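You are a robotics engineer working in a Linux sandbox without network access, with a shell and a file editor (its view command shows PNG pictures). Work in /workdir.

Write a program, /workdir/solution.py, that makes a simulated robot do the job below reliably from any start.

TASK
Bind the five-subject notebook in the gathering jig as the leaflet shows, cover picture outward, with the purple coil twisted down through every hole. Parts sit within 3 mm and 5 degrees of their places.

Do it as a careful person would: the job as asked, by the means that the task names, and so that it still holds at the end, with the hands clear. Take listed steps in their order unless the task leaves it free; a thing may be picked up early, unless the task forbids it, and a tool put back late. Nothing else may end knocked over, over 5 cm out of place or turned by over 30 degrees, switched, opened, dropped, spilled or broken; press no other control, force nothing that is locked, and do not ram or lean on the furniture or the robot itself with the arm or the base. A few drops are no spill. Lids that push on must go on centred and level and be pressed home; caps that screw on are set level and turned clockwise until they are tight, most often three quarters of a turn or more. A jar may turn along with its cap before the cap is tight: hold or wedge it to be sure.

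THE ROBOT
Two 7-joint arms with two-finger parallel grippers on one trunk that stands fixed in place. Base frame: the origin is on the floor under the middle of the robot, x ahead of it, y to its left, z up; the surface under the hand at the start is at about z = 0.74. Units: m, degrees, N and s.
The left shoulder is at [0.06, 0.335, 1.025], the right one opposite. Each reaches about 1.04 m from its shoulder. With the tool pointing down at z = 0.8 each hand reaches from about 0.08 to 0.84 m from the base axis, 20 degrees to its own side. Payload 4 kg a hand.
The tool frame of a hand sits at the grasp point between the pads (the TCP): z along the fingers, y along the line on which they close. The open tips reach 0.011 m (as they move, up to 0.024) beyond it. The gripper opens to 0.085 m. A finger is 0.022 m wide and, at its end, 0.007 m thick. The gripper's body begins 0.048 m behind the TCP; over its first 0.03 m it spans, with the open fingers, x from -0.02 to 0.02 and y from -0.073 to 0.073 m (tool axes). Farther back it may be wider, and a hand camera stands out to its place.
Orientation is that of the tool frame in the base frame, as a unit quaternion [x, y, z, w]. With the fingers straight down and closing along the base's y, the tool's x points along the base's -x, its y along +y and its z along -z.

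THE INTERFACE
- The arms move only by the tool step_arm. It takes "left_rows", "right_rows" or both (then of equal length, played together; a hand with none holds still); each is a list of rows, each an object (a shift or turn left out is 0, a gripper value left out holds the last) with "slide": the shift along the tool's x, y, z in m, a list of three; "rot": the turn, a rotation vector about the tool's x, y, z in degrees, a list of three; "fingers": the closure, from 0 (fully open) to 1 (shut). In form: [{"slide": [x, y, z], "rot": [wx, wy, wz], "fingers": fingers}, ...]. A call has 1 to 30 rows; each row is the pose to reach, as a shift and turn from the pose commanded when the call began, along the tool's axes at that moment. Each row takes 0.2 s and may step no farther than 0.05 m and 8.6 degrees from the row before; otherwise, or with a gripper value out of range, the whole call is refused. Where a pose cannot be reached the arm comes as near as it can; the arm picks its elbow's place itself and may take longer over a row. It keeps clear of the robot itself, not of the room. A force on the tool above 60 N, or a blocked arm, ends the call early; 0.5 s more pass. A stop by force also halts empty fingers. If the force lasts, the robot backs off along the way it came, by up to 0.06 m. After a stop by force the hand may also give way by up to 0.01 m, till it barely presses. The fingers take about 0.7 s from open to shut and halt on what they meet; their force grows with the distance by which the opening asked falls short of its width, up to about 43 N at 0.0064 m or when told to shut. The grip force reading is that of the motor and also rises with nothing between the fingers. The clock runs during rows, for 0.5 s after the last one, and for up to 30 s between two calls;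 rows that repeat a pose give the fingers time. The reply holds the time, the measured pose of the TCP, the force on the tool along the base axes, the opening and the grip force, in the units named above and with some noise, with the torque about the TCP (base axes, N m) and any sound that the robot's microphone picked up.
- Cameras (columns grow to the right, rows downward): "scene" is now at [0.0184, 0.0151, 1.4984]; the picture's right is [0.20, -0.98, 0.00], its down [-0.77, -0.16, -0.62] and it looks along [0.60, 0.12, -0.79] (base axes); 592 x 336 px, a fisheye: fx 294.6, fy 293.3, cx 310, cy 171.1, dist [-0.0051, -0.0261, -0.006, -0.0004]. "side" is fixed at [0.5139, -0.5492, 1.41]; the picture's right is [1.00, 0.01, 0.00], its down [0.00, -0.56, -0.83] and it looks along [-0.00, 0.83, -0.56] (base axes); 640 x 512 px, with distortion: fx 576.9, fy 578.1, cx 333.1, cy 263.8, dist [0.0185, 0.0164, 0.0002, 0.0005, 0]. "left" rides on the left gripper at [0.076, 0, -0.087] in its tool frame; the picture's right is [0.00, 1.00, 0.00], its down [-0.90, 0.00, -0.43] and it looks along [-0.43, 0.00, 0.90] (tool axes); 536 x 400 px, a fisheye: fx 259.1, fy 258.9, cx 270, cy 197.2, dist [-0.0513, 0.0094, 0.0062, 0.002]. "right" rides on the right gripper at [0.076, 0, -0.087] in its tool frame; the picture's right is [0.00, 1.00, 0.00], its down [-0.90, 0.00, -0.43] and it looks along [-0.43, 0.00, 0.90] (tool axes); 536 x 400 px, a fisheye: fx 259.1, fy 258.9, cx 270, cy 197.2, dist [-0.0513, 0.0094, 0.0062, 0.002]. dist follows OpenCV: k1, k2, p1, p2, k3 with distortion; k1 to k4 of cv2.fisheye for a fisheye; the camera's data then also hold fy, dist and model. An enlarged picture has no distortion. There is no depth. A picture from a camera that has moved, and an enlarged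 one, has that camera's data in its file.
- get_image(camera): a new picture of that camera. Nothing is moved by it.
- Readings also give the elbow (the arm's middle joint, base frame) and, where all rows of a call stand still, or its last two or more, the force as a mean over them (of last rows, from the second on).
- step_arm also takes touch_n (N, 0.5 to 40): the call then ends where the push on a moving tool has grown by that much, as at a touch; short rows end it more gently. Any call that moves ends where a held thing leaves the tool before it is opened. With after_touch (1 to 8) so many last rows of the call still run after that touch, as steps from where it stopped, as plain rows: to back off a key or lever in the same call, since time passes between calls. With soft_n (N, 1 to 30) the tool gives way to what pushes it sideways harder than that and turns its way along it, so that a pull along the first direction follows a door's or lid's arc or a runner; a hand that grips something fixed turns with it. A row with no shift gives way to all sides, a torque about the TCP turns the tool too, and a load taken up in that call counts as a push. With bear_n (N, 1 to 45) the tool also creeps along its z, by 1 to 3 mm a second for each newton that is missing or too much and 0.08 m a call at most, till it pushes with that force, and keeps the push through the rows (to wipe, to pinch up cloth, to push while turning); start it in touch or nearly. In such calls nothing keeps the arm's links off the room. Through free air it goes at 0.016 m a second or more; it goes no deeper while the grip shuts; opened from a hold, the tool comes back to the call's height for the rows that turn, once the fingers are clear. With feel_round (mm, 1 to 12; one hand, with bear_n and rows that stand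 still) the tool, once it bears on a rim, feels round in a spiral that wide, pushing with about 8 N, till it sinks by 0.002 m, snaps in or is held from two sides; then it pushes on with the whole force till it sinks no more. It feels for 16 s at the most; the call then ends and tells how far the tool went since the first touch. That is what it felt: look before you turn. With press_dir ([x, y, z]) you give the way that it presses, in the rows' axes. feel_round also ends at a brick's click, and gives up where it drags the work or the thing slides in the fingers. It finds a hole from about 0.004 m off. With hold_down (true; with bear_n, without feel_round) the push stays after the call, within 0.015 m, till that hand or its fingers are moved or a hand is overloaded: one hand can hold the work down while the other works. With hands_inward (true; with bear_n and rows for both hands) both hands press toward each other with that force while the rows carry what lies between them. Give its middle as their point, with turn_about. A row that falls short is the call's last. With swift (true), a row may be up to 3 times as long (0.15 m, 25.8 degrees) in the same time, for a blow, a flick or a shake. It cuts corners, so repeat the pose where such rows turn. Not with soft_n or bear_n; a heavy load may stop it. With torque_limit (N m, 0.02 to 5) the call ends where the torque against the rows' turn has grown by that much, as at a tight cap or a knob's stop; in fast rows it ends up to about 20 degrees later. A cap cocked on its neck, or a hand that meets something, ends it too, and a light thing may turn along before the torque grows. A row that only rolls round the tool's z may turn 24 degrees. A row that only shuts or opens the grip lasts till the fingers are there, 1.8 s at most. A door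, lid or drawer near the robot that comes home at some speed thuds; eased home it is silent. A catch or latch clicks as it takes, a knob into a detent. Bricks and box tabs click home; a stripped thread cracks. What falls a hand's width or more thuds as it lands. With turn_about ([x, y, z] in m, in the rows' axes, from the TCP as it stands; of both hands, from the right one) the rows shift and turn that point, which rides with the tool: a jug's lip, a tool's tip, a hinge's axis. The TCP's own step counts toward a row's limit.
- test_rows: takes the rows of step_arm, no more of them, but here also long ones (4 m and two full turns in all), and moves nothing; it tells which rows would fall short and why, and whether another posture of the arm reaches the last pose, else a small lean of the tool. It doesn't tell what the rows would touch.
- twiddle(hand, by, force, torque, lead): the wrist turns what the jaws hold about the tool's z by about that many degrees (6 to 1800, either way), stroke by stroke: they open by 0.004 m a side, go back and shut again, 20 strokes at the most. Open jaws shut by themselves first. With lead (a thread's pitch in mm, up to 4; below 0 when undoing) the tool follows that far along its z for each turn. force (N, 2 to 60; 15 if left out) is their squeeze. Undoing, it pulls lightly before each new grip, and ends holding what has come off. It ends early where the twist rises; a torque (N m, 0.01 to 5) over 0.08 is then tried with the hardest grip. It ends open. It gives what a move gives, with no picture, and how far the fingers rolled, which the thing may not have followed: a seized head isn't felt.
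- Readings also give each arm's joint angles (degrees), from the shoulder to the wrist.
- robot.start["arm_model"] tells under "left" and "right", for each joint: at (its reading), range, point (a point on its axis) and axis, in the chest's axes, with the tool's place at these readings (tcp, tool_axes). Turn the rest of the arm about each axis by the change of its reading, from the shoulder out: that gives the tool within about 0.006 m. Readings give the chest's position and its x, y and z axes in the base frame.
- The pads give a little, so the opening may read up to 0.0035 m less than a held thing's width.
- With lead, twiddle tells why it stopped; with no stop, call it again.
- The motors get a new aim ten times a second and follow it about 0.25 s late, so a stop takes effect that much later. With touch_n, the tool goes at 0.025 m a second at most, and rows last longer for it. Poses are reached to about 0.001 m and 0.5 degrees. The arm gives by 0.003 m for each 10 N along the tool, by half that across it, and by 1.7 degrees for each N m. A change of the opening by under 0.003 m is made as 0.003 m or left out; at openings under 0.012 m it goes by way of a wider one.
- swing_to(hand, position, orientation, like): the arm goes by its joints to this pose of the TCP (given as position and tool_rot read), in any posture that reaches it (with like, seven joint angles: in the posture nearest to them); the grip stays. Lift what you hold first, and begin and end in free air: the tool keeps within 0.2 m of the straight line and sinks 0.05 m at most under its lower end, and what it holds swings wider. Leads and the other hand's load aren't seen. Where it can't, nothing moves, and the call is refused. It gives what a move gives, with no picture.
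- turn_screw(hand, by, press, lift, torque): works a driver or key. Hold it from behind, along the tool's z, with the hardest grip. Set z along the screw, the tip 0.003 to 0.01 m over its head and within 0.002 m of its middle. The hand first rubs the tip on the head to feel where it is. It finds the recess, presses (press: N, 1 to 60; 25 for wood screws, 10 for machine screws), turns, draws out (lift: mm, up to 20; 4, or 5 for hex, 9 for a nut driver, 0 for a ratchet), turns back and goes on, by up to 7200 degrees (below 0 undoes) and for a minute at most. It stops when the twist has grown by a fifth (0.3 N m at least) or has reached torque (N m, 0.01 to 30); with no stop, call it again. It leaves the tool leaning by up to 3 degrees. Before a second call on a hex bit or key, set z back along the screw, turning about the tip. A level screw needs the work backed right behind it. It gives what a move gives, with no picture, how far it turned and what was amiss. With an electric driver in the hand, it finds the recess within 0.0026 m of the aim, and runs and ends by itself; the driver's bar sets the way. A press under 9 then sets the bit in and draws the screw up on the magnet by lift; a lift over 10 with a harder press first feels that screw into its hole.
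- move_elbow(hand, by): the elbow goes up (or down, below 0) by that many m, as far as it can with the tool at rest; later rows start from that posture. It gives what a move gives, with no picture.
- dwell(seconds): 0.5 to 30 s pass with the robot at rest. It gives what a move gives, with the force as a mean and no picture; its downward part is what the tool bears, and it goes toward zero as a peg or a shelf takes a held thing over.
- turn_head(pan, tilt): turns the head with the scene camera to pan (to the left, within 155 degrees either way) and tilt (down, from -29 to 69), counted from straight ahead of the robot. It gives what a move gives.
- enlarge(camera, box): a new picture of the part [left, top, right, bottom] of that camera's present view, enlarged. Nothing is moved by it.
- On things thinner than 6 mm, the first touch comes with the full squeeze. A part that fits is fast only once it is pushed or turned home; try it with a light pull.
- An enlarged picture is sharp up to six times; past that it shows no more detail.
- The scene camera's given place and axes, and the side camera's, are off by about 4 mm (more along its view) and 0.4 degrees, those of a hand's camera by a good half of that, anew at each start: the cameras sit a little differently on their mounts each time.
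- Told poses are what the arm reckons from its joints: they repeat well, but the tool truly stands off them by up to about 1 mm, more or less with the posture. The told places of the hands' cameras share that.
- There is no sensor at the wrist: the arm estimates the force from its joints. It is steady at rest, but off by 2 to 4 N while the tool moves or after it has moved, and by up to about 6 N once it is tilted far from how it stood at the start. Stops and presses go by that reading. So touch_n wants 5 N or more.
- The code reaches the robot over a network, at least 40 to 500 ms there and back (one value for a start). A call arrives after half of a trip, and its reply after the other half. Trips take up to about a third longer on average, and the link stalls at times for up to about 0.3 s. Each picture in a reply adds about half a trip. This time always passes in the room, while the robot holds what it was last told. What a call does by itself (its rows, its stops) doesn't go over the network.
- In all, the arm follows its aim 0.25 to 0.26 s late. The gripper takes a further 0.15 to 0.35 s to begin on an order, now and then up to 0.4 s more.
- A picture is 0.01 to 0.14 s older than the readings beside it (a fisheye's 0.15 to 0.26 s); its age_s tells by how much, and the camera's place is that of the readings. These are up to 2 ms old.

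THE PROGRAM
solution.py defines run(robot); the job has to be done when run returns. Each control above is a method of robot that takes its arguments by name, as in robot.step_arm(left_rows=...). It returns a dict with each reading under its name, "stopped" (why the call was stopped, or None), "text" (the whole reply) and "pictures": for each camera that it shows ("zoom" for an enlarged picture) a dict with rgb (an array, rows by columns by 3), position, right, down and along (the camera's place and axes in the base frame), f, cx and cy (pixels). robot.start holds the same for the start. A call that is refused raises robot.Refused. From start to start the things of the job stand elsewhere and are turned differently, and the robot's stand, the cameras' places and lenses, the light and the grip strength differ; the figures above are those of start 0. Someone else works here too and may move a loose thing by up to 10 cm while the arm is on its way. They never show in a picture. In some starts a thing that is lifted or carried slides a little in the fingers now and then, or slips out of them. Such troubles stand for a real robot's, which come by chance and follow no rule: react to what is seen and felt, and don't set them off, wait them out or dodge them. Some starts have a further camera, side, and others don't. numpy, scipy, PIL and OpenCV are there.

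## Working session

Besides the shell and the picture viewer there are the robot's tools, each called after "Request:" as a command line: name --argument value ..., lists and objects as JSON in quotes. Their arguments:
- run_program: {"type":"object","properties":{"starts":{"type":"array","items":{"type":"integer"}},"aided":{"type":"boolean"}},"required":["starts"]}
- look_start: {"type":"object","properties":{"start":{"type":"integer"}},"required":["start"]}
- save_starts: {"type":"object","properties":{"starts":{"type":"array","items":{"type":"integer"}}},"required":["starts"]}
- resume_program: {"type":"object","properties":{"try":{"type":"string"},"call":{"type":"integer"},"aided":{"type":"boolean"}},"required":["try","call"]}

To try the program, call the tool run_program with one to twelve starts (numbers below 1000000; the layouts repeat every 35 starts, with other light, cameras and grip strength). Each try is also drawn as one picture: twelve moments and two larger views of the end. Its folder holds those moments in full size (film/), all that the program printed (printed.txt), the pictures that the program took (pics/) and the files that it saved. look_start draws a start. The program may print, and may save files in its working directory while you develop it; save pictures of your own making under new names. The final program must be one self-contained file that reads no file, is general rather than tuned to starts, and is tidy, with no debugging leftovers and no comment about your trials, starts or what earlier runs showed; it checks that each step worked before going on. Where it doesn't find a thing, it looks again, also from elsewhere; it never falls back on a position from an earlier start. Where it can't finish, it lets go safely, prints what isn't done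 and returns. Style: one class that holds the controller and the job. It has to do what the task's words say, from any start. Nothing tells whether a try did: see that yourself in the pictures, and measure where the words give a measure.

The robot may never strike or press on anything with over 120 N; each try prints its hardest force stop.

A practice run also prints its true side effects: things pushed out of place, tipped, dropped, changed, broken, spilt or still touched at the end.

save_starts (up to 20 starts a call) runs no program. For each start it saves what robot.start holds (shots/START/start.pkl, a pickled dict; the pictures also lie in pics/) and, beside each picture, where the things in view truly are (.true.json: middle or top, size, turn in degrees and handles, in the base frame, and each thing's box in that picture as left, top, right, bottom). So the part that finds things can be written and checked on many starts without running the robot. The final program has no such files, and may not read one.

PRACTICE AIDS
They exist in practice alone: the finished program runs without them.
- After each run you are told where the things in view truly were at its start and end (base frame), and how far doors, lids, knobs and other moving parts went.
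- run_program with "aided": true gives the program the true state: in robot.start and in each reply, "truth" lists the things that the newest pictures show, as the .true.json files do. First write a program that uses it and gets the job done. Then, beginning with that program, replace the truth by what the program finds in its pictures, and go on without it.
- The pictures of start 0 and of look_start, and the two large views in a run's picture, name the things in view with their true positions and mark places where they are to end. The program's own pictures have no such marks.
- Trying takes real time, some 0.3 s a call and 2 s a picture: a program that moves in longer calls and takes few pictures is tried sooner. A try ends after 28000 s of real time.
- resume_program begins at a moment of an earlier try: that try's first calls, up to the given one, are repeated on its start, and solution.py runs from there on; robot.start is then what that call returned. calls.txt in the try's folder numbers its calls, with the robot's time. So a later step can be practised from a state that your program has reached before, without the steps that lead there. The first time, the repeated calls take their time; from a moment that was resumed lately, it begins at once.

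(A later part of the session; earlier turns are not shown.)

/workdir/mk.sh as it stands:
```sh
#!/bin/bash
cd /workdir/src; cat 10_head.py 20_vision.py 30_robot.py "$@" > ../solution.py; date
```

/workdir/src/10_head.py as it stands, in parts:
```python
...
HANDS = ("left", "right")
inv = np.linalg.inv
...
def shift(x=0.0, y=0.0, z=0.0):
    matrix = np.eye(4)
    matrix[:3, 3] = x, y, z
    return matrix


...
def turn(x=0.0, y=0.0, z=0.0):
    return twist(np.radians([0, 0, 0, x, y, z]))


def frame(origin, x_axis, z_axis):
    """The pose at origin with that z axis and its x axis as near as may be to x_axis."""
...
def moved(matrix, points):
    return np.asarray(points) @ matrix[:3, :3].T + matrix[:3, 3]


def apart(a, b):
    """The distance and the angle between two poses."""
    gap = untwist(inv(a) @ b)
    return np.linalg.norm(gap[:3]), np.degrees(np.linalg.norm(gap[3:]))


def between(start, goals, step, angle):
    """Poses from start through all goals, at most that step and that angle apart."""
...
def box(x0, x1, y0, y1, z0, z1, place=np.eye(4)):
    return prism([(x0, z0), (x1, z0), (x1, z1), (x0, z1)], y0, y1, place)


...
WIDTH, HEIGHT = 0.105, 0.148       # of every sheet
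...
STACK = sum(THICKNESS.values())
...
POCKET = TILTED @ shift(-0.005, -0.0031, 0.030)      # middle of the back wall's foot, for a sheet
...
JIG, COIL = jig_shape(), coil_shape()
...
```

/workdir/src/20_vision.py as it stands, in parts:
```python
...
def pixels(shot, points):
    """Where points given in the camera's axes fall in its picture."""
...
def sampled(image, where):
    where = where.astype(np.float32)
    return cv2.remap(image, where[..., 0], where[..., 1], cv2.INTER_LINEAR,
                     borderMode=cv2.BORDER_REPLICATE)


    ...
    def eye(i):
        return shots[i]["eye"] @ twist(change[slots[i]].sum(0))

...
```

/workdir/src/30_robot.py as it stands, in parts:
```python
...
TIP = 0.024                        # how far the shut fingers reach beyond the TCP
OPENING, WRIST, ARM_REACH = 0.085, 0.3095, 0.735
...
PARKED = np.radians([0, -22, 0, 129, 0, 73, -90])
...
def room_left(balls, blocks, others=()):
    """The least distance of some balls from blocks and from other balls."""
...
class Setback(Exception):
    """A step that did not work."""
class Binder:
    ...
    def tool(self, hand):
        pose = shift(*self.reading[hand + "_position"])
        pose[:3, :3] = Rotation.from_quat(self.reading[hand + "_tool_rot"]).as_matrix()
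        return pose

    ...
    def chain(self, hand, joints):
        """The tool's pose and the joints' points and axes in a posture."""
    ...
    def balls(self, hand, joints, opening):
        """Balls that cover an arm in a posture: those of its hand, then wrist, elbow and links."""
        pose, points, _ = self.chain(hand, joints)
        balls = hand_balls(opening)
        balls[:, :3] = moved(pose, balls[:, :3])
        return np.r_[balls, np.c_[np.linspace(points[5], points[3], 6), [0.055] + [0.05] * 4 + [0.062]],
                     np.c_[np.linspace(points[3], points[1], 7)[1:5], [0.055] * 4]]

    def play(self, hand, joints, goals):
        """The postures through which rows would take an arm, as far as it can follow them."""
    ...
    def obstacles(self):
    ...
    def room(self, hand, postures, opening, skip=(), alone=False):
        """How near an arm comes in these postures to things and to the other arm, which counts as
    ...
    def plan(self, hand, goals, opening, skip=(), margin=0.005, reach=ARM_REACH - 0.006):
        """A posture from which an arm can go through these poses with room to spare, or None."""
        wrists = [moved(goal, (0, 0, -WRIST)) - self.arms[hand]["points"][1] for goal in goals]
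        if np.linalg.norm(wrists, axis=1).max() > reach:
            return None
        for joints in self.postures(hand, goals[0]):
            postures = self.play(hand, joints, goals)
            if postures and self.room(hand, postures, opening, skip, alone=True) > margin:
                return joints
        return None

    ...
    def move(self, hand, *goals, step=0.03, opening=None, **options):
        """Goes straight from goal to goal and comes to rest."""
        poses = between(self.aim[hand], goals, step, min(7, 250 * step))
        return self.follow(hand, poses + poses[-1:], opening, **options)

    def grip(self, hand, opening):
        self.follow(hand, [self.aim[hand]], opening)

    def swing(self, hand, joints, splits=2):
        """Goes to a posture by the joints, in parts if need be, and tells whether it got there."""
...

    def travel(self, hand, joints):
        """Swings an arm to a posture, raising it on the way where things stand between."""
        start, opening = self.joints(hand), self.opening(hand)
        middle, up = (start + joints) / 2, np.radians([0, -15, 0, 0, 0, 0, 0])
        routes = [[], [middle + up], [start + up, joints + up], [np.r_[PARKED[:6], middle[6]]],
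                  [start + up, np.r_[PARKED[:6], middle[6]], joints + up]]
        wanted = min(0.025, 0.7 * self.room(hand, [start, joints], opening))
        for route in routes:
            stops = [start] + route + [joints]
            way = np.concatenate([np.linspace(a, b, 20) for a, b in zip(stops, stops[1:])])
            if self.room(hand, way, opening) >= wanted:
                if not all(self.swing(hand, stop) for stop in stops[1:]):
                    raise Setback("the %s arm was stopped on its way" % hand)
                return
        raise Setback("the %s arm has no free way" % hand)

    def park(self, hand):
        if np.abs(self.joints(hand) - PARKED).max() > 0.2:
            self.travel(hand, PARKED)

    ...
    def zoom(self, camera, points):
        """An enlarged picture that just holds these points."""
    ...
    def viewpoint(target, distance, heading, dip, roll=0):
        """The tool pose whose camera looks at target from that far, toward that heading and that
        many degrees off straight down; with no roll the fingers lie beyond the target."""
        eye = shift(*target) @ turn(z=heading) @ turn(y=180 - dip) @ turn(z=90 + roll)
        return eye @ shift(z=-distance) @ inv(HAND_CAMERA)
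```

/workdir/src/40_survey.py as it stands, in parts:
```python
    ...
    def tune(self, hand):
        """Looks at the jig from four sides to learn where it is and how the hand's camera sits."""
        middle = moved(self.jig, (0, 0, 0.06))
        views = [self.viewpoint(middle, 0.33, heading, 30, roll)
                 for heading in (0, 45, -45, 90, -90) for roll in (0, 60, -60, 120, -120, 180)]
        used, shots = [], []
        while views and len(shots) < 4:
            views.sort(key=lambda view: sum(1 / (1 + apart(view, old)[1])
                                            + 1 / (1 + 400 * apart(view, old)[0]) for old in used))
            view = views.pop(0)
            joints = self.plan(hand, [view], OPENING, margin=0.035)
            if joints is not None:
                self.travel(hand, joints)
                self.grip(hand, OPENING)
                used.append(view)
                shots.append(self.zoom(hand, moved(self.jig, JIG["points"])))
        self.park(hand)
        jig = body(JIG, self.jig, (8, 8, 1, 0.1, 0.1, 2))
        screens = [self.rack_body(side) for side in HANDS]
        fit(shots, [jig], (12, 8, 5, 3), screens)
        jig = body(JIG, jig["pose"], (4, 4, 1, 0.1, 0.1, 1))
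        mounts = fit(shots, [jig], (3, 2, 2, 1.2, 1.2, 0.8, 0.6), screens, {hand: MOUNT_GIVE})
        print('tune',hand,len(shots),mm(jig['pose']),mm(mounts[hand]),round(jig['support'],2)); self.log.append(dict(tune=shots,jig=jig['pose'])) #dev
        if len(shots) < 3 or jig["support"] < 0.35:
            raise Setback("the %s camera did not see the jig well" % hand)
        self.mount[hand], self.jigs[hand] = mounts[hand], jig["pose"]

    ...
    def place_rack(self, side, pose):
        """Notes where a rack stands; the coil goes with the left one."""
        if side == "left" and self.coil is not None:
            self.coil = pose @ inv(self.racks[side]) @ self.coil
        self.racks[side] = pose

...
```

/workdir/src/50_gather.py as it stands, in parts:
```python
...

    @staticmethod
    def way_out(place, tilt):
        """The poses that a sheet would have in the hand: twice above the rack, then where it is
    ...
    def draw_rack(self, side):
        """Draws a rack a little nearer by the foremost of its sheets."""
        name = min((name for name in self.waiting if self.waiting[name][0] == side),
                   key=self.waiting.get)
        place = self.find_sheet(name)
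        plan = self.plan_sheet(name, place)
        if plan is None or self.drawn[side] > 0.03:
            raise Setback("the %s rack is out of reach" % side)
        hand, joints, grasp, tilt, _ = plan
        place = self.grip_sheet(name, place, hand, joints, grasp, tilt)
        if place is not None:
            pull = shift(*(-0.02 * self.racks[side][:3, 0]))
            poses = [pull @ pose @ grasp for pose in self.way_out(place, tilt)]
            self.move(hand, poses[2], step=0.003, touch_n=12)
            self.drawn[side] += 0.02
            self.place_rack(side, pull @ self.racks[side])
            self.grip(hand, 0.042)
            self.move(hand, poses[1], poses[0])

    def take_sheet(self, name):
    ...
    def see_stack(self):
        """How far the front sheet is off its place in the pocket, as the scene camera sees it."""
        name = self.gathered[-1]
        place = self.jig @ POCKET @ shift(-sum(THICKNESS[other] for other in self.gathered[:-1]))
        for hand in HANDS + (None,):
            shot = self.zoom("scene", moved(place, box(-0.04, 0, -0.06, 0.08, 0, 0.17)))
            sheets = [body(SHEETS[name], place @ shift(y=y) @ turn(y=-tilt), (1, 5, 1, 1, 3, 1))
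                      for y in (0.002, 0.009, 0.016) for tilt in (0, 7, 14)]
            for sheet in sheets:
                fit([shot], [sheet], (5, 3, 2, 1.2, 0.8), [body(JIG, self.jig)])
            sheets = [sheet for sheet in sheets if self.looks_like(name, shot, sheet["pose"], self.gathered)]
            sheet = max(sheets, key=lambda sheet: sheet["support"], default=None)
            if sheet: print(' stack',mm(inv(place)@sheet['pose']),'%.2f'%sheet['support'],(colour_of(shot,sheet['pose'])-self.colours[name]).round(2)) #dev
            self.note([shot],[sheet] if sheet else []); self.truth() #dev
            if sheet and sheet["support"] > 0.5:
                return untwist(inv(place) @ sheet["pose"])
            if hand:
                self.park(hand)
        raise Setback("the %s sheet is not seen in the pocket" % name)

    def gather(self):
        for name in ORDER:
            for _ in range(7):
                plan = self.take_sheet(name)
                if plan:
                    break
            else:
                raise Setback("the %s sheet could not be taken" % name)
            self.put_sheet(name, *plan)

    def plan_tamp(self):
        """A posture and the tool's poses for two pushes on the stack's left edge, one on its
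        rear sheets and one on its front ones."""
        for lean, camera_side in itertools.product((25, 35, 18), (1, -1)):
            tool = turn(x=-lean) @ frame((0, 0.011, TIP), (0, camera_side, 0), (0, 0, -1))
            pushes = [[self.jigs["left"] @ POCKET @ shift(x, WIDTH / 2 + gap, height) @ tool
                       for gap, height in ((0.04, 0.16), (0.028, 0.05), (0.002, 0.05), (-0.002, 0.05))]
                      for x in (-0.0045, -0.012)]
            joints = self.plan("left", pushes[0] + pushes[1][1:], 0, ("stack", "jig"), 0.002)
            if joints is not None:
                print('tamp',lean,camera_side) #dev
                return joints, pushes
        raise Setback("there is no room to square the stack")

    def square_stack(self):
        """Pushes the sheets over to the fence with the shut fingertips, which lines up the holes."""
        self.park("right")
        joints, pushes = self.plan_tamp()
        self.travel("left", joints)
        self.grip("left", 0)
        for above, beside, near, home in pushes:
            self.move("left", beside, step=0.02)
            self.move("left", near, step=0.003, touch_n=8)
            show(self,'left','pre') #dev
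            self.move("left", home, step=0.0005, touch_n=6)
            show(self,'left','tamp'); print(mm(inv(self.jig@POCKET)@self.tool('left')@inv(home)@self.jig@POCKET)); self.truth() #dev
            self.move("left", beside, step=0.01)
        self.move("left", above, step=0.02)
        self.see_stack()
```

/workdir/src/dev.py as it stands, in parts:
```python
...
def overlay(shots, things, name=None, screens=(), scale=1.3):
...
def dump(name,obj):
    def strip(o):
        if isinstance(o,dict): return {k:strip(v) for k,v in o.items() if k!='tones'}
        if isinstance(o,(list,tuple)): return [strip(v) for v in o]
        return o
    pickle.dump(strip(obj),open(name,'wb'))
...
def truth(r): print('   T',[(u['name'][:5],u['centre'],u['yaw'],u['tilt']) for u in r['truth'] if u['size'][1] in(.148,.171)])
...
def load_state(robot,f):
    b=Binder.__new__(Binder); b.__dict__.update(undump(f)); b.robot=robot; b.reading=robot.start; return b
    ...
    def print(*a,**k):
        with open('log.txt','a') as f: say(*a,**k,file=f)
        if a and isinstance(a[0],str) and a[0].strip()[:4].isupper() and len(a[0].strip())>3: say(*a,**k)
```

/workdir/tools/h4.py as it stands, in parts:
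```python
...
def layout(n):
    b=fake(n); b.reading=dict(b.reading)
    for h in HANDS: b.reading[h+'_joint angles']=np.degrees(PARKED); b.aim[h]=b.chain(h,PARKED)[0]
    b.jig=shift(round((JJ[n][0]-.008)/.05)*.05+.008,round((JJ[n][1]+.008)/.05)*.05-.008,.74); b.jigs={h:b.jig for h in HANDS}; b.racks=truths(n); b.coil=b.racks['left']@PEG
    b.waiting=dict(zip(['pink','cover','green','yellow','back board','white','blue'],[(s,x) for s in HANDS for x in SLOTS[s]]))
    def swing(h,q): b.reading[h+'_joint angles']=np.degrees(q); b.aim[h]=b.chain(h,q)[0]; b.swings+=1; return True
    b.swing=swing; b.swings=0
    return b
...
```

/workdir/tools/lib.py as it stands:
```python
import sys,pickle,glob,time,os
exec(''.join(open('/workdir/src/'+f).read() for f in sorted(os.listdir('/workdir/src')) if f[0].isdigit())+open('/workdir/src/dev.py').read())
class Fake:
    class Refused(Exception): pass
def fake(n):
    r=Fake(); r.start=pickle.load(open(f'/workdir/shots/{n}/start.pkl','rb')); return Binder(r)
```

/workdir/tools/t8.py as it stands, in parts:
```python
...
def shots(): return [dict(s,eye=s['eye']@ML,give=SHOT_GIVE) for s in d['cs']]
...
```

```bash
cd /workdir/runs; tail -24 029_start18/calls.txt | tr '\n' ';'; echo; tail -24 029_start12/calls.txt | tr '\n' ';'; grep -h '^   T' 029_start18/log.txt 029_start7/log.txt 029_start2/log.txt| cut -c1-170; nproc; ps aux --sort=-%cpu | head -5 | cut -c1-150
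```

```text
176 360.3 s step_arm;177 360.6 s enlarge;178 361.8 s step_arm;179 366.0 s step_arm;180 367.6 s step_arm;181 369.1 s step_arm;182 371.2 s step_arm;183 371.4 s enlarge;184 371.9 s get_image;185 381.0 s swing_to;186 382.3 s step_arm;187 384.4 s step_arm;188 387.1 s step_arm;189 389.7 s step_arm;190 389.9 s get_image;191 391.5 s step_arm;192 392.6 s step_arm;193 395.4 s step_arm;194 397.9 s step_arm;195 398.1 s get_image;196 399.8 s step_arm;197 401.9 s step_arm;198 402.1 s enlarge;199 402.6 s get_image;
178 370.2 s step_arm;179 370.4 s enlarge;180 371.6 s step_arm;181 375.7 s step_arm;182 377.1 s step_arm;183 378.6 s step_arm;184 380.6 s step_arm;185 380.8 s enlarge;186 381.2 s get_image;187 384.2 s swing_to;188 385.5 s step_arm;189 387.6 s step_arm;190 390.3 s step_arm;191 392.8 s step_arm;192 393.0 s get_image;193 394.6 s step_arm;194 395.7 s step_arm;195 398.4 s step_arm;196 400.9 s step_arm;197 401.1 s get_image;198 402.6 s step_arm;199 404.7 s step_arm;200 404.9 s enlarge;201 405.3 s get_image;   T b(-1.1 2.1 -0.5|0 80)
   T b(-2.1 2.1 -0.7|0 78) p(-4.2 3.1 -0.0|0 78)
   T b(-4.0 2.1 -1.0|0 75) p(-6.2 3.1 -0.4|0 75) p(-8.1 2.1 -0.7|0 75)
   T b(-3.0 2.1 -0.8|0 77) p(-5.2 3.1 -0.2|0 77) p(-7.2 2.1 -0.5|0 77) p(-10.1 1.1 -1.1|0 77)
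   T b(-3.0 2.1 -0.8|0 77) p(-5.2 3.1 -0.2|0 77) p(-7.2 2.1 -0.5|0 77) p(-10.1 1.1 -1.1|0 77) p(-71.5 -196.9 -27.1|10 78)
   T b(-2.1 2.1 -0.7|0 79) p(-4.0 3.1 -1.0|0 79) p(-6.2 2.1 -0.4|0 79) p(-8.1 1.1 -0.7|0 79) p(-11.3 1.1 -0.2|0 79)
   T b(-1.1 2.1 -0.5|0 80) p(-3.0 3.1 -0.8|0 80) p(-6.2 2.1 -0.4|0 80) p(-8.1 1.1 -0.7|0 80) p(-10.3 1.1 -0.1|0 80) p(-13.2 8.1 -0.6|0 80)
   T b(-1.1 2.1 -0.5|0 80) p(-3.0 3.1 -0.8|0 80) p(-6.2 2.1 -0.4|0 80) p(-8.1 1.1 -0.7|0 80) p(-10.3 1.1 -0.1|0 80) p(-13.2 8.1 -0.6|0 80) f(-15.2 1.1 -0.9|0 80)
   T b(-1.1 0.1 -0.5|0 80) p(-3.0 0.1 -0.8|0 80) p(-5.2 0.1 -0.2|0 80) p(-8.1 0.1 -0.7|0 80) p(-10.3 0.1 -0.1|0 80) p(-13.2 6.1 -0.6|0 80) f(-15.2 1.1 -0.9|0 80)
   T b(-1.1 0.1 -0.5|0 80) p(-3.0 0.1 -0.8|0 80) p(-5.2 0.1 -0.2|0 80) p(-8.1 0.1 -0.7|0 80) p(-10.3 0.1 -0.1|0 80) p(-12.2 0.1 -0.4|0 80) f(-14.4 0.1 0.2|0 80)
   T b(-1.1 0.1 -0.5|0 80) p(-3.0 0.1 -0.8|0 80) p(-5.2 0.1 -0.2|0 80) p(-8.1 0.1 -0.7|0 80) p(-10.3 0.1 -0.1|0 80) p(-12.2 0.1 -0.4|0 80) f(-15.2 2.1 -0.9|0 80)
   T b(-1.1 3.1 -0.5|0 80)
   T b(-1.1 3.1 -0.5|0 80) p(-3.0 1.1 -0.8|0 80)
   T b(-1.1 3.1 -0.5|0 80) p(-3.0 1.1 -0.8|0 80) p(-6.2 3.1 -0.4|0 80)
   T b(-2.1 3.1 -0.7|0 79) p(-4.2 1.1 -0.0|0 79) p(-6.2 3.1 -0.4|0 79) p(-9.1 2.1 -0.9|0 79)
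   T b(-2.1 3.1 -0.7|0 79) p(-4.2 1.1 -0.0|0 79) p(-6.2 3.1 -0.4|0 79) p(-8.1 2.1 -0.7|0 79) p(-11.3 2.1 -0.2|0 78)
   T b(-2.1 3.1 -0.7|0 79) p(-4.2 1.1 -0.0|0 79) p(-6.2 3.1 -0.4|0 79) p(-8.1 2.1 -0.7|0 79) p(-11.3 2.1 -0.2|0 79) p(-13.2 2.1 -0.6|0 79)
   T b(-1.1 3.1 -0.5|0 79) p(-3.0 1.1 -0.8|0 79) p(-6.2 3.1 -0.4|0 79) p(-8.1 2.1 -0.7|0 79) p(-11.3 2.1 -0.2|0 79) p(-13.2 2.1 -0.6|0 79) f(-15.2 2.1 -0.9|0 79)
   T b(-1.1 0.1 -0.5|0 80) p(-3.0 0.1 -0.8|0 80) p(-6.2 0.1 -0.4|0 80) p(-8.1 0.1 -0.7|0 80) p(-11.3 1.1 -0.2|1 80) p(-14.2 2.1 -0.8|1 80) f(-16.4 2.1 -0.1|1 80)
   T b(-1.1 0.1 -0.5|0 80) p(-3.0 0.1 -0.8|0 80) p(-5.2 0.1 -0.2|0 80) p(-8.1 0.1 -0.7|0 80) p(-10.3 0.1 -0.1|0 80) p(-13.2 0.1 -0.6|0 80) f(-15.2 0.1 -0.9|0 80)
   T b(-1.1 0.1 -0.5|0 80) p(-3.0 0.1 -0.8|0 80) p(-6.2 0.1 -0.4|0 80) p(-8.1 0.1 -0.7|0 80) p(-11.3 0.1 -0.2|1 80) p(-13.2 0.1 -0.6|1 80) f(-15.4 0.1 0.0|1 80)
   T b(-1.1 3.1 -0.5|0 80)
   T b(-2.1 3.1 -0.7|0 78) p(-4.2 3.1 -0.0|0 78)
   T b(-3.0 3.1 -0.8|0 76) p(-5.2 3.1 -0.2|0 76) p(-8.1 3.1 -0.7|0 76)
   T b(-2.1 3.1 -0.7|0 77) p(-4.2 3.1 -0.0|0 77) p(-7.2 3.1 -0.5|0 77) p(-9.1 2.1 -0.9|0 77)
   T b(-1.1 3.1 -0.5|0 79) p(-3.0 3.1 -0.8|0 79) p(-6.2 3.1 -0.4|0 79) p(-8.1 2.1 -0.7|0 79) p(-11.3 2.1 -0.2|0 79)
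   T b(-1.1 3.1 -0.5|0 79) p(-3.0 3.1 -0.8|0 79) p(-6.2 3.1 -0.4|0 79) p(-8.1 2.1 -0.7|0 79) p(-10.3 2.1 -0.1|0 79) p(-13.2 4.1 -0.6|0 79)
   T b(-1.1 3.1 -0.5|0 80) p(-3.0 3.1 -0.8|0 80) p(-6.2 3.1 -0.4|0 80) p(-8.1 2.1 -0.7|0 80) p(-10.3 2.1 -0.1|0 80) p(-13.2 4.1 -0.6|0 80) f(-15.2 16.1 -0.9|0 80)
   T b(-1.1 0.1 -0.5|0 80) p(-3.0 0.1 -0.8|0 80) p(-5.2 0.1 -0.2|0 80) p(-8.1 0.1 -0.7|0 80) p(-11.3 1.1 -0.2|0 80) p(-13.2 4.1 -0.6|0 80) f(-15.4 7.1 0.0|0 80)
   T b(-1.1 0.1 -0.5|0 80) p(-3.0 0.1 -0.8|0 80) p(-5.2 0.1 -0.2|0 80) p(-8.1 0.1 -0.7|0 80) p(-10.3 0.1 -0.1|0 80) p(-12.2 0.1 -0.4|0 80) f(-14.2 0.1 -0.8|0 80)
   T b(-1.1 0.1 -0.5|0 80) p(-3.0 0.1 -0.8|0 80) p(-5.2 0.1 -0.2|0 80) p(-8.1 0.1 -0.7|0 80) p(-10.3 0.1 -0.1|0 80) p(-13.2 0.1 -0.6|0 80) f(-15.2 0.1 -0.9|0 80)
2
USER       PID %CPU %MEM    VSZ   RSS TTY      STAT START   TIME COMMAND
root         1  0.2  0.3  65512 13284 ?        S<Ll 07:15   0:39 /process_api --firecracker-init --addr 0.0.0.0:2024 --max-ws-buffer-size 32768 --bloc
root      1049  0.2  0.0      0     0 ?        I    07:22   0:30 [kdamond.0]
root      4269  0.0  0.0      0     0 ?        I    11:02   0:00 [kworker/1:2-virtio_vsock]
```

```bash
cd /workdir/runs; for n in 1 2 7 12 18; do grep -A1 '^tamp l' 029_start$n/log.txt | grep -v '^--' | cut -c1-75 | paste - - ; grep '^pre' 029_start$n/log.txt | cut -c1-70; done; cat > /workdir/src/y4.py <<'EOF'


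def run(robot):
    b=load_state(robot,'/workdir/runs/029_start18/state.pkl'); b.aim={h:b.tool(h) for h in HANDS}
    joints, pushes = b.plan_tamp()
    b.travel("left", joints); b.grip('left',0); P=b.jig@POCKET
    def at(home,gap): return P@shift(y=gap+.002)@inv(P)@home
    def gap(home): return round(1000*((inv(P)@b.tool('left'))[1,3]-(inv(P)@home)[1,3]-.002),2)
    for k in (0,1,0):
        above, beside, near, home=pushes[k]
        b.move("left", beside, step=0.02); b.move('left',at(home,.003),step=.003)
        for g in (.0015,.001,.0007,.0004,.0001,-.0002):
            b.move('left',at(home,g),step=.0005); b.reading=robot.dwell(seconds=.5); print('g',g,gap(home),b.reading['left_contact_force'])
        b.truth()
        b.move('left',at(home,.002),step=.0003); b.truth()
        b.move("left", beside, step=0.01); b.truth()
    b.move("left", above, step=0.02)
    ims=[]
    for dip,roll in((30,0),(55,0)):
        V=b.viewpoint(moved(P,(-.008,WIDTH/2,.1)),.25,0,dip,roll); q=b.plan('left',[V],0,margin=.02)
        if q is None: print('no view',dip); continue
        b.travel('left',q); b.grip('left',.085); s=b.zoom('left',moved(P,box(-.016,0,.04,.065,0,.15))); ims.append(s)
    dump('d.pkl',ims); overlay(ims,[],'o.png')
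EOF
cd /workdir; ./mk.sh 40_survey.py 50_gather.py dev.py y4.py
```

```text
tamp l 394.9 [0.6658, 0.2613, 0.8377] F [0.0, 6.0, 2.2] T [0.1, 0.01, 0.03]	[ 0.22  2.47 -0.69  0.14 -0.04  0.06]
tamp l 403.7 [0.6586, 0.2615, 0.8391] F [2.5, 4.5, 2.0] T [0.3, 0.33, -0.25	[ 0.61  2.7  -0.52  0.14 -0.2   0.09]
pre l 392.3 [0.6655, 0.2633, 0.8381] F [0.2, 2.9, 1.5] T [0.0, 0.01, -
pre l 401.1 [0.6586, 0.2629, 0.8396] F [2.2, 1.5, 2.0] T [0.24, 0.41, 
tamp l 373.3 [0.666, 0.2117, 0.8366] F [-0.9, 3.0, 0.5] T [-0.02, -0.2, 0.0	[ 0.22  2.68 -0.53  0.29  0.08  0.27]
tamp l 381.4 [0.6589, 0.2117, 0.8377] F [-0.7, 2.7, 0.8] T [-0.08, -0.24, 0	[ 0.54  2.72 -0.7   0.29  0.08  0.27]
pre l 370.7 [0.6661, 0.2131, 0.8367] F [-0.3, -0.8, -0.3] T [-0.08, -0
pre l 378.7 [0.6584, 0.2126, 0.8378] F [-1.0, -0.1, 2.0] T [-0.08, -0.
tamp l 329.0 [0.5657, 0.2112, 0.8416] F [-0.6, 0.7, 0.3] T [0.12, -0.08, -0	[-0.01  1.55  0.04  0.08  0.02 -0.18]
tamp l 337.5 [0.5582, 0.2111, 0.8427] F [-0.8, 3.0, -0.1] T [-0.1, -0.28, -	[-0.06  1.64 -0.41  0.27  0.01 -0.16]
pre l 326.3 [0.5652, 0.2139, 0.8418] F [-0.1, -1.0, 0.1] T [0.0, -0.07
pre l 334.8 [0.5575, 0.2135, 0.8428] F [0.3, -0.4, 0.2] T [-0.05, -0.1
tamp l 392.8 [0.6645, 0.2119, 0.8381] F [-2.5, 2.4, 1.2] T [0.2, 0.04, -0.0	[-0.35  2.05 -0.47  0.32  0.25  0.04]
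tamp l 400.9 [0.6572, 0.2118, 0.8392] F [-1.9, 2.9, 0.4] T [0.05, 0.1, 0.11	[-0.23  1.96 -0.69  0.32  0.25  0.04]
pre l 390.3 [0.665, 0.214, 0.8382] F [-2.0, -0.7, 0.0] T [0.13, -0.14,
pre l 398.4 [0.6575, 0.2141, 0.8394] F [-1.8, -0.3, 0.1] T [0.13, -0.1
tamp l 389.7 [0.6657, 0.2117, 0.837] F [-0.7, 6.6, -0.9] T [-0.5, 0.04, 0.2	[ 0.19  2.46 -0.73  0.4  -0.18 -0.02]
tamp l 397.9 [0.6586, 0.2114, 0.8385] F [-4.1, 5.4, 1.8] T [-0.24, -0.33, 0	[ 0.33  2.25 -0.58  0.48 -0.1  -0.04]
pre l 387.1 [0.6656, 0.2134, 0.8372] F [-0.4, 2.7, -0.9] T [-0.35, 0.0
pre l 395.4 [0.6583, 0.2134, 0.8388] F [-3.3, 1.9, 1.6] T [-0.15, -0.3
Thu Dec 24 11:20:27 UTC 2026
```

Request:
resume_program --try "runs/029_start18" --call 184 --aided true

```text
start 18: the program ran to its end; ended at 477 s after 66 calls; force stops 0; side effects: none; picture: runs/030_start18/film.png
truly, at the start (base frame, m): back board middle [0.656, -0.047, 0.829], turned -80.0 degrees; punched section middle [0.715, 0.402, 0.829], turned -81.0 degrees; punched section middle [0.778, -0.027, 0.829], turned -80.0 degrees; punched section middle [0.593, 0.382, 0.829], turned -81.0 degrees; punched section middle [0.594, -0.058, 0.829], turned -80.0 degrees; punched section middle [0.717, -0.037, 0.829], turned -80.0 degrees; front cover middle [0.654, 0.392, 0.829], turned -81.0 degrees; short binding coil middle [0.518, 0.37, 0.837], turned -81.0 degrees
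truly, at the end (base frame, m): back board middle [0.67, 0.139, 0.843], turned -90.0 degrees; punched section middle [0.668, 0.139, 0.843], turned -90.0 degrees; punched section middle [0.665, 0.139, 0.844], turned -90.0 degrees; punched section middle [0.663, 0.139, 0.844], turned -90.0 degrees; punched section middle [0.661, 0.139, 0.845], turned -90.0 degrees; punched section middle [0.658, 0.139, 0.845], turned -90.0 degrees; front cover middle [0.656, 0.14, 0.845], turned -90.0 degrees; short binding coil middle [0.518, 0.37, 0.837], turned -81.0 degrees; collating rack middle [0.614, 0.385, 0.78], turned -81.0 degrees; collating rack middle [0.677, -0.044, 0.77], turned -80.0 degrees; leaflet middle [0.965, 0.191, 0.873], turned -97.0 degrees; sample board middle [0.563, -0.31, 0.755], turned -90.0 degrees; sample board middle [0.563, -0.392, 0.755], turned -91.0 degrees
```

```bash
cd /workdir/runs; cat 030_start18/log.txt | cut -c1-170; cp 030_start18/o.png ../v/a.png
```

```text
tamp 25 1
g 0.0015 2.1 [-0.3, 2.3, -0.3]
g 0.001 0.39 [-0.7, 2.8, -0.4]
g 0.0007 0.39 [-0.9, 2.8, -0.5]
g 0.0004 0.39 [-0.9, 2.8, -0.5]
g 0.0001 -0.2 [-0.8, 3.7, 0.0]
g -0.0002 -0.2 [-0.7, 3.9, -0.1]
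   T b(-1.1 0.1 -0.5|0 80) p(-3.0 0.1 -0.8|0 80) p(-5.2 0.1 -0.2|0 80) p(-8.1 0.1 -0.7|0 80) p(-10.3 0.1 -0.1|0 80) p(-12.2 6.1 -0.4|0 80) f(-15.2 1.1 -0.9|0 80)
   T b(-1.1 0.1 -0.5|0 80) p(-3.0 0.1 -0.8|0 80) p(-5.2 0.1 -0.2|0 80) p(-8.1 0.1 -0.7|0 80) p(-10.3 0.1 -0.1|0 80) p(-13.2 6.1 -0.6|0 80) f(-15.2 1.1 -0.9|0 80)
   T b(-1.1 0.1 -0.5|0 80) p(-3.0 0.1 -0.8|0 80) p(-5.2 0.1 -0.2|0 80) p(-8.1 0.1 -0.7|0 80) p(-10.3 0.1 -0.1|0 80) p(-13.2 6.1 -0.6|0 80) f(-15.2 1.1 -0.9|0 80)
g 0.0015 1.79 [-1.5, 1.4, -1.6]
g 0.001 0.59 [-1.2, 1.3, -0.8]
g 0.0007 0.59 [-1.4, 1.3, -0.7]
g 0.0004 0.59 [-1.4, 1.5, -0.6]
g 0.0001 -0.01 [-1.2, 3.2, -0.2]
g -0.0002 -0.01 [-1.2, 3.4, -0.1]
   T b(-1.1 0.1 -0.5|0 80) p(-3.0 0.1 -0.8|0 80) p(-5.2 0.1 -0.2|0 80) p(-7.2 0.1 -0.5|0 80) p(-10.3 0.1 -0.1|0 80) p(-12.2 0.1 -0.4|0 80) f(-15.2 0.1 -0.9|-1 80)
   T b(-1.1 0.1 -0.5|0 80) p(-3.0 0.1 -0.8|0 80) p(-5.2 0.1 -0.2|0 80) p(-8.1 0.1 -0.7|0 80) p(-10.3 0.1 -0.1|0 80) p(-12.2 0.1 -0.4|0 80) f(-15.2 1.1 -0.9|0 80)
   T b(-1.1 0.1 -0.5|0 80) p(-3.0 0.1 -0.8|0 80) p(-5.2 0.1 -0.2|0 80) p(-8.1 0.1 -0.7|0 80) p(-10.3 0.1 -0.1|0 80) p(-12.2 0.1 -0.4|0 80) f(-15.2 1.1 -0.9|0 80)
g 0.0015 1.5 [-3.0, 2.4, 0.7]
g 0.001 0.5 [-2.9, 2.4, 0.2]
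g 0.0007 0.5 [-3.2, 2.4, 0.3]
g 0.0004 0.5 [-3.1, 2.4, 0.2]
g 0.0001 -0.1 [-2.5, 3.7, 0.4]
g -0.0002 -0.0 [-2.4, 5.3, 0.5]
   T b(-1.1 0.1 -0.5|0 80) p(-3.0 0.1 -0.8|0 80) p(-6.2 0.1 -0.4|0 80) p(-8.1 0.1 -0.7|0 80) p(-10.3 0.1 -0.1|0 80) p(-13.2 0.1 -0.6|0 80) f(-15.2 1.1 -0.9|0 80)
   T b(-1.1 0.1 -0.5|0 80) p(-3.0 0.1 -0.8|0 80) p(-6.2 0.1 -0.4|0 80) p(-8.1 0.1 -0.7|0 80) p(-10.3 0.1 -0.1|0 80) p(-13.2 0.1 -0.6|0 80) f(-15.2 1.1 -0.9|0 80)
   T b(-1.1 0.1 -0.5|0 80) p(-3.0 0.1 -0.8|0 80) p(-6.2 0.1 -0.4|0 80) p(-8.1 0.1 -0.7|0 80) p(-10.3 0.1 -0.1|0 80) p(-13.2 0.1 -0.6|0 80) f(-15.2 1.1 -0.9|0 80)
```

View /workdir/v/a.png

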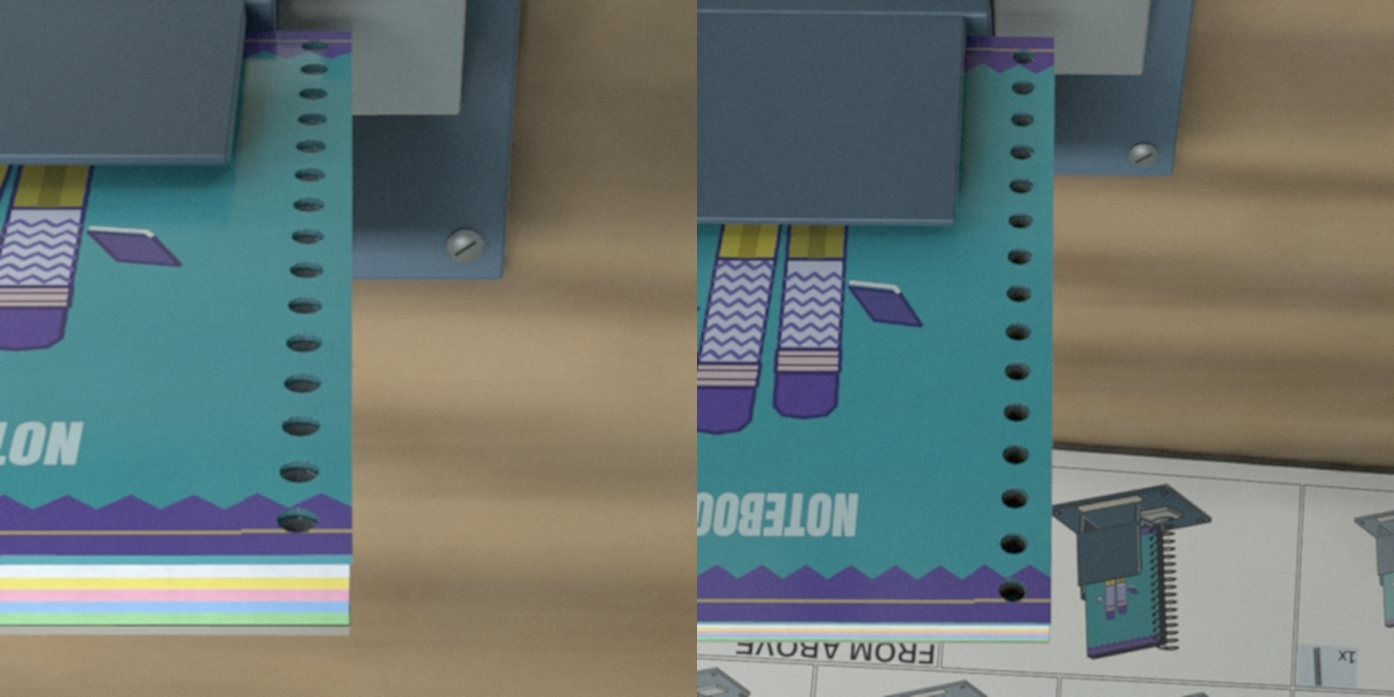

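```bash
cd /workdir; python - <<'EOF'
p='src/50_gather.py'; s=open(p).read()
a=s.index('    def plan_tamp(')
s=s[:a]+'''    def plan_tamp(self):
        """A posture above the stack's left edge, and the tool's pose with the shut fingertips on
        that edge, in the axes of the pocket."""
        for lean, camera_side in itertools.product((25, 35, 18), (1, -1)):
            tool = (shift(-STACK / 2, WIDTH / 2, 0.05) @ turn(x=-lean)
                    @ frame((0, 0.011, TIP), (0, camera_side, 0), (0, 0, -1)))
            poses = [self.jig @ POCKET @ shift(*offset) @ tool for offset in (
                (0, 0.04, 0.11), (0, 0.028, 0), (0.005, 0, 0), (-0.005, 0, 0))]
            joints = self.plan("left", poses, 0, ("stack", "jig"), 0.002)
            if joints is not None:
                print('tamp',lean,camera_side) #dev
                return joints, tool
        raise Setback("there is no room to square the stack")

    def square_stack(self):
        """Pushes the sheets over to the fence with the fingertips, which lines up the holes. The
        first push feels for the fence; the others stop just short, as squeezed sheets spring out."""
        self.park("right")
        joints, tool = self.plan_tamp()
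        pocket, home = self.jig @ POCKET, None
        for _ in range(4):
            self.travel("left", joints)
            self.grip("left", 0)
            above = self.aim["left"]
            for x in (0, 0.005, -0.005):
                beside = pocket @ shift(x, 0.028) @ tool
                self.move("left", beside, step=0.02, touch_n=8)
                self.move("left", pocket @ shift(x, 0.003) @ tool, step=0.004, touch_n=8)
                if home is None:
                    self.move("left", pocket @ shift(x, -0.002) @ tool, step=0.0005, touch_n=5)
                    home = (inv(pocket) @ self.tool("left") - tool)[1, 3] + 0.0003
                    self.move("left", pocket @ shift(x, 0.003) @ tool, step=0.0005)
                else:
                    self.move("left", pocket @ shift(x, home) @ tool, step=0.0005, touch_n=5)
                    print('tamp at',round(1000*home,2),round(1000*(inv(pocket) @ self.tool("left") - tool)[1, 3],2)) #dev
                self.move("left", beside, step=0.01)
                self.truth() #dev
            self.move("left", above, step=0.02)
            if self.see_edge() < 0.0016:
                return
            print('AGAIN tamp') #dev
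            home -= 0.0002
        raise Setback("the stack could not be squared")

    def see_edge(self):
        """How far the sheet that is most out of line stands off the fence."""
        edge = self.jig @ POCKET @ shift(-STACK / 2, WIDTH / 2)
        self.look_from("left", [self.viewpoint(moved(edge, (0, 0, 0.1)), 0.25, 0, dip, roll)
                                for dip in (30, 40) for roll in (0, 60, -60, 180)])
        shot = self.zoom("left", moved(edge, box(0, 0, -0.01, 0.03, 0.05, HEIGHT)))
        offsets = np.arange(-0.003, 0.027, 0.0002)
        grid = np.array([[(0, y, z) for y in offsets] for z in np.linspace(0.065, 0.135, 30)])
        tone = sampled(shot["tones"], pixels(shot, moved(inv(shot["eye"]) @ edge, grid)))
        change = np.median(np.linalg.norm(tone[:, 2:] - tone[:, :-2], axis=2), axis=0)
        peaks = (change[1:-1] > 0.07) & (change[1:-1] >= np.maximum(change[:-2], change[2:]))
        print('edge',(1000*offsets[2:-2][peaks]).round(1),change[1:-1][peaks].round(2),round(np.median(change),3)); self.note([shot],[]) #dev
        return offsets[2:-2][peaks].max() if peaks.any() else np.inf
'''
s=s.replace('''        if plan is None or self.drawn[side] > 0.03:
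''','''        if plan is None or self.drawn[side] > 0.035:
''')
s=s.replace('''            pull = shift(*(-0.02 * self.racks[side][:3, 0]))
            poses = [pull @ pose @ grasp for pose in self.way_out(place, tilt)]
            self.move(hand, poses[2], step=0.003, touch_n=12)
            self.drawn[side] += 0.02
            self.place_rack(side, pull @ self.racks[side])
            self.grip(hand, 0.042)
            self.move(hand, poses[1], poses[0])
''','''            pull = shift(*(-0.012 * self.racks[side][:3, 0]))
            tipped = place @ turn(y=-6) @ grasp
            self.move(hand, tipped, pull @ tipped, step=0.003, touch_n=12)
            self.drawn[side] += 0.012
            self.place_rack(side, pull @ self.racks[side])
            self.move(hand, pull @ place @ turn(y=-3) @ grasp, step=0.005)
            self.grip(hand, 0.042)
            self.move(hand, *[pull @ pose @ grasp for pose in self.way_out(place, tilt)[1::-1]])
            self.park(hand)
''')
s=s.replace("for _ in range(7):","for _ in range(8):")
open(p,'w').write(s)
p='src/30_robot.py'; s=open(p).read()
s=s.replace('''    @staticmethod
    def viewpoint(''','''    def look_from(self, hand, views, margin=0.02):
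        """Takes an open hand to the first of these poses that it can reach, and gives its number."""
        for number, view in enumerate(views):
            joints = self.plan(hand, [view], OPENING, margin=margin)
            if joints is not None:
                self.travel(hand, joints)
                self.grip(hand, OPENING)
                return number
        raise Setback("the %s camera has no place to look from" % hand)

    @staticmethod
    def viewpoint(''')
open(p,'w').write(s)
p='src/40_survey.py'; s=open(p).read()
a=s.index("        while views and len(shots) < 4:"); b=s.index("        self.park(hand)\n        jig = body")
s=s[:a]+'''        for _ in range(4):
            views.sort(key=lambda view: sum(1 / (1 + apart(view, old)[1])
                                            + 1 / (1 + 400 * apart(view, old)[0]) for old in used))
            number = self.look_from(hand, views, 0.035)
            used.append(views[number])
            del views[:number + 1]
            shots.append(self.zoom(hand, moved(self.jig, JIG["points"])))
'''+s[b:]
s=s.replace('if len(shots) < 3 or jig["support"] < 0.35:','if jig["support"] < 0.35:')
open(p,'w').write(s)
EOF
cat > /tmp/a.py <<'EOF'
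__name__='x'
exec(open('/workdir/tools/h4.py').read())
for n in range(20):
  b=layout(n); s=''
  for hand in HANDS:
    middle = moved(b.jig, (0, 0, 0.06))
    views = [b.viewpoint(middle, 0.33, heading, 30, roll) for heading in (0, 45, -45, 90, -90) for roll in (0, 60, -60, 120, -120, 180)]
    used=[]; b.grip=lambda *a:0
    try:
      for _ in range(4):
        views.sort(key=lambda view: sum(1 / (1 + apart(view, old)[1]) + 1 / (1 + 400 * apart(view, old)[0]) for old in used))
        k=b.look_from(hand,views,.035); used.append(views[k]); del views[:k+1]; s+=' %d'%np.degrees(b.joints(hand)[0])
    except Setback as e: s+=' FAIL'
    b.park(hand); s+=' |'
  b.waiting={}; b.plan_tamp(); edge = b.jig @ POCKET @ shift(-STACK / 2, WIDTH / 2)
  print(n,s,b.look_from("left", [b.viewpoint(moved(edge, (0, 0, 0.1)), 0.25, 0, dip, roll) for dip in (30, 40) for roll in (0, 60, -60, 180)]))
EOF
python /tmp/a.py | paste - -
```

```text
tamp 25 1	0  23 29 7 21 | 29 33 12 10 | 0
tamp 25 1	1  15 31 2 32 | 32 4 23 24 | 0Traceback (most recent call last):
  File "/tmp/a.py", line 14, in <module>
    b.park(hand); s+=' |'
    ~~~~~~^^^^^^
  File "<string>", line 701, in park
  File "<string>", line 697, in travel
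x.Setback: the left arm has no free way
```

```bash
cd /workdir; cat > /tmp/b.py <<'EOF'
__name__='x'
exec(open('/workdir/tools/h4.py').read())
b=layout(2); hand='left'
middle = moved(b.jig, (0, 0, 0.06))
for hand in HANDS:
  views = [b.viewpoint(middle, 0.33, heading, 30, roll) for heading in (0, 45, -45, 90, -90) for roll in (0, 60, -60, 120, -120, 180)]
  used=[]; b.grip=lambda *a:0
  for _ in range(4):
    views.sort(key=lambda view: sum(1 / (1 + apart(view, old)[1]) + 1 / (1 + 400 * apart(view, old)[0]) for old in used))
    k=b.look_from(hand,views,.035); used.append(views[k]); del views[:k+1]; print(np.degrees(b.joints(hand)).round(), used[-1][:3,3])
  q=b.joints(hand)
  for s in np.linspace(0,1,11):
    j=q+(PARKED-q)*s; bl=b.balls(hand,j,.085); print(b.chain(hand,j)[0][:3,3],{k:round(room_left(bl,v),3) for k,v in b.obstacles().items() if room_left(bl,v)<.03})
  b.park(hand)
EOF
python /tmp/b.py
```

```text
[ 21.  31.   1.  71.   1.  73. 159.] [0.5755 0.142  1.005 ]
[ -6.  25. -10.  91. -15.  42. -29.] [0.6311 0.2379 0.9972]
[ 26.  59.   3.  18.   2. 105.  65.] [0.658  0.0595 1.005 ]
[  34.   18.  -10.  133.  114.   41. -146.] [0.5217 0.142  0.9739]
[0.5217 0.142  0.9739] {}
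[0.5271 0.2168 1.0011] {}
[0.5135 0.2884 1.0204] {}
[0.4834 0.3508 1.0313] {}
[0.4409 0.3991 1.0343] {}
[0.3912 0.4299 1.0308] {'wall': np.float64(0.014)}
[0.3397 0.4417 1.0231] {'wall': np.float64(0.009)}
[0.2917 0.4347 1.0142] {'wall': np.float64(0.013)}
[0.2514 0.411  1.0075] {'wall': np.float64(0.017)}
[0.2215 0.3742 1.0063] {}
[0.2029 0.3287 1.0137] {}Traceback (most recent call last):
  File "/tmp/b.py", line 14, in <module>
    b.park(hand)
    ~~~~~~^^^^^^
  File "<string>", line 701, in park
  File "<string>", line 697, in travel
x.Setback: the left arm has no free way
```

```bash
cd /workdir; python - <<'EOF'
p='src/30_robot.py'; s=open(p).read()
a=s.index('    def travel('); b=s.index('    def park(')
s=s[:a]+'''    def travel(self, hand, joints):
        """Swings an arm to a posture, by a detour where things stand between."""
        start, opening = self.joints(hand), self.opening(hand)
        up, aside = np.radians(-15) * np.eye(7)[1], np.radians(20) * np.eye(7)[0]
        middle = (start + joints) / 2
        folded = np.r_[PARKED[:6], middle[6]]
        routes = [[], [middle + up], [start + up, joints + up], [middle + up + aside],
                  [middle + up - aside], [folded], [start + up, folded, joints + up]]
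        most = 0.7 * self.room(hand, [start, joints], opening)
        for wanted, route in itertools.product((0.025, 0.01), routes):
            stops = [start] + route + [joints]
            way = np.concatenate([np.linspace(a, b, 20) for a, b in zip(stops, stops[1:])])
            if self.room(hand, way, opening) >= min(wanted, most):
                if not all(self.swing(hand, stop) for stop in stops[1:]):
                    raise Setback("the %s arm was stopped on its way" % hand)
                return
        raise Setback("the %s arm has no free way" % hand)

'''+s[b:]
s=s.replace('''            postures = self.play(hand, joints, goals)
            if postures and self.room''','''            postures = abs(joints[4]) < 1.4 and self.play(hand, joints, goals)
            if postures and self.room''')
open(p,'w').write(s)
EOF
python /tmp/a.py | paste - - ; python tools/h4.py | grep -v '^tamp'
```

```text
tamp 25 1	0  23 29 7 21 | 29 33 12 10 | 0
tamp 25 1	1  15 31 2 32 | 32 4 23 24 | 0
tamp 25 1	2  21 -6 26 29 | 35 -3 37 5 | 0
tamp 25 1	3  17 34 2 -33 | 35 3 35 24 | 0
tamp 25 1	4  23 29 7 21 | 29 33 12 10 | 0
tamp 25 1	5  11 -22 20 28 | 33 12 29 1 | 0
tamp 25 1	6  19 -17 26 36 | 29 35 -6 35 | 0
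tamp 25 1	7  25 30 7 28 | 32 35 29 7 | 0
tamp 25 1	8  23 29 7 22 | 29 33 12 10 | 0
tamp 25 1	9  12 31 -3 30 | 35 13 17 31 | 0
tamp 25 1	10  23 29 7 21 | 29 33 12 10 | 0
tamp 25 1	11  15 31 2 -32 | 32 4 23 24 | 0
tamp 25 1	12  21 -6 26 29 | 35 -3 37 5 | 0
tamp 25 1	13  12 31 -3 30 | 35 13 17 31 | 0
tamp 25 1	14  19 -17 26 36 | 29 35 -6 35 | 0
tamp 25 1	15  19 -17 26 36 | 29 35 -6 35 | 0
tamp 25 1	16  12 31 -3 30 | 35 13 17 31 | 0
tamp 25 1	17  15 31 2 -31 | 32 4 23 24 | 0
tamp 25 1	18  21 -6 36 29 | 35 -3 37 5 | 0
tamp 25 1	19  23 29 7 21 | 29 33 12 10 | 0
0  l0/15 l0/30 r-30/15 l0/15 l0/15 l10/15 l0/15 0.3s
1  l0/15 l0/30 r-45/15 l0/15 l0/30 l22/30 l0/30 5.8s
2  r-45/15 l5/30 r-45/15 l5/15 l10/30 r-45/30 r-60/15 1.6s
3  l10/15 l0/15 r-45/15 l0/15 l0/15 l22/15 l0/15 0.3s
4  l30/15 l0/30 r-45/30 l0/15 l10/15 r-30/30 l0/15 0.3s
5  l0/15 l-15/30 l10/15 l0/15 l0/15 l0/15 l0/15 0.3s
6  l0/15 l0/15 l30/15 l0/15 l0/15 l15/15 l0/15 0.3s
7  l0/15 l0/15 l10/15 l0/15 l0/15 l0/15 l0/15 0.3s
8  l0/15 l5/30 l22/15 l0/15 l0/15 l10/15 l0/15 0.9s
9  l0/15 l0/15 l22/15 l0/15 l0/15 l10/15 l0/15 0.3s
10  l5/15 l-15/30 l30/15 l0/15 l0/15 l15/15 l0/15 0.3s
11  l10/15 l-15/45 l22/15 l0/15 l0/30 l5/30 l5/30 0.3s
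12  l5/30 PULL l0/30 r-45/15 l5/15 l10/30 l45/30 l5/30 1.5s
13  l0/15 l0/15 l10/15 l0/15 l0/15 l0/15 l0/15 0.3s
14  l0/15 l0/15 r-30/15 l0/15 l0/15 l15/30 l0/15 0.4s
15  l5/15 l0/15 l22/15 l0/15 l0/15 l10/15 l0/15 0.3s
16  l0/15 l0/15 l15/15 l0/15 l0/15 l0/15 l0/15 0.3s
17  l0/15 l0/30 r-60/15 l0/15 l0/30 l22/15 l0/30 1.9s
18  l22/15 l0/45 l45/30 l5/15 l10/30 l30/30 l5/30 3.0s
19  l15/15 PULL l0/30 l30/30 l0/15 l10/15 l15/30 l0/15 0.4s
```

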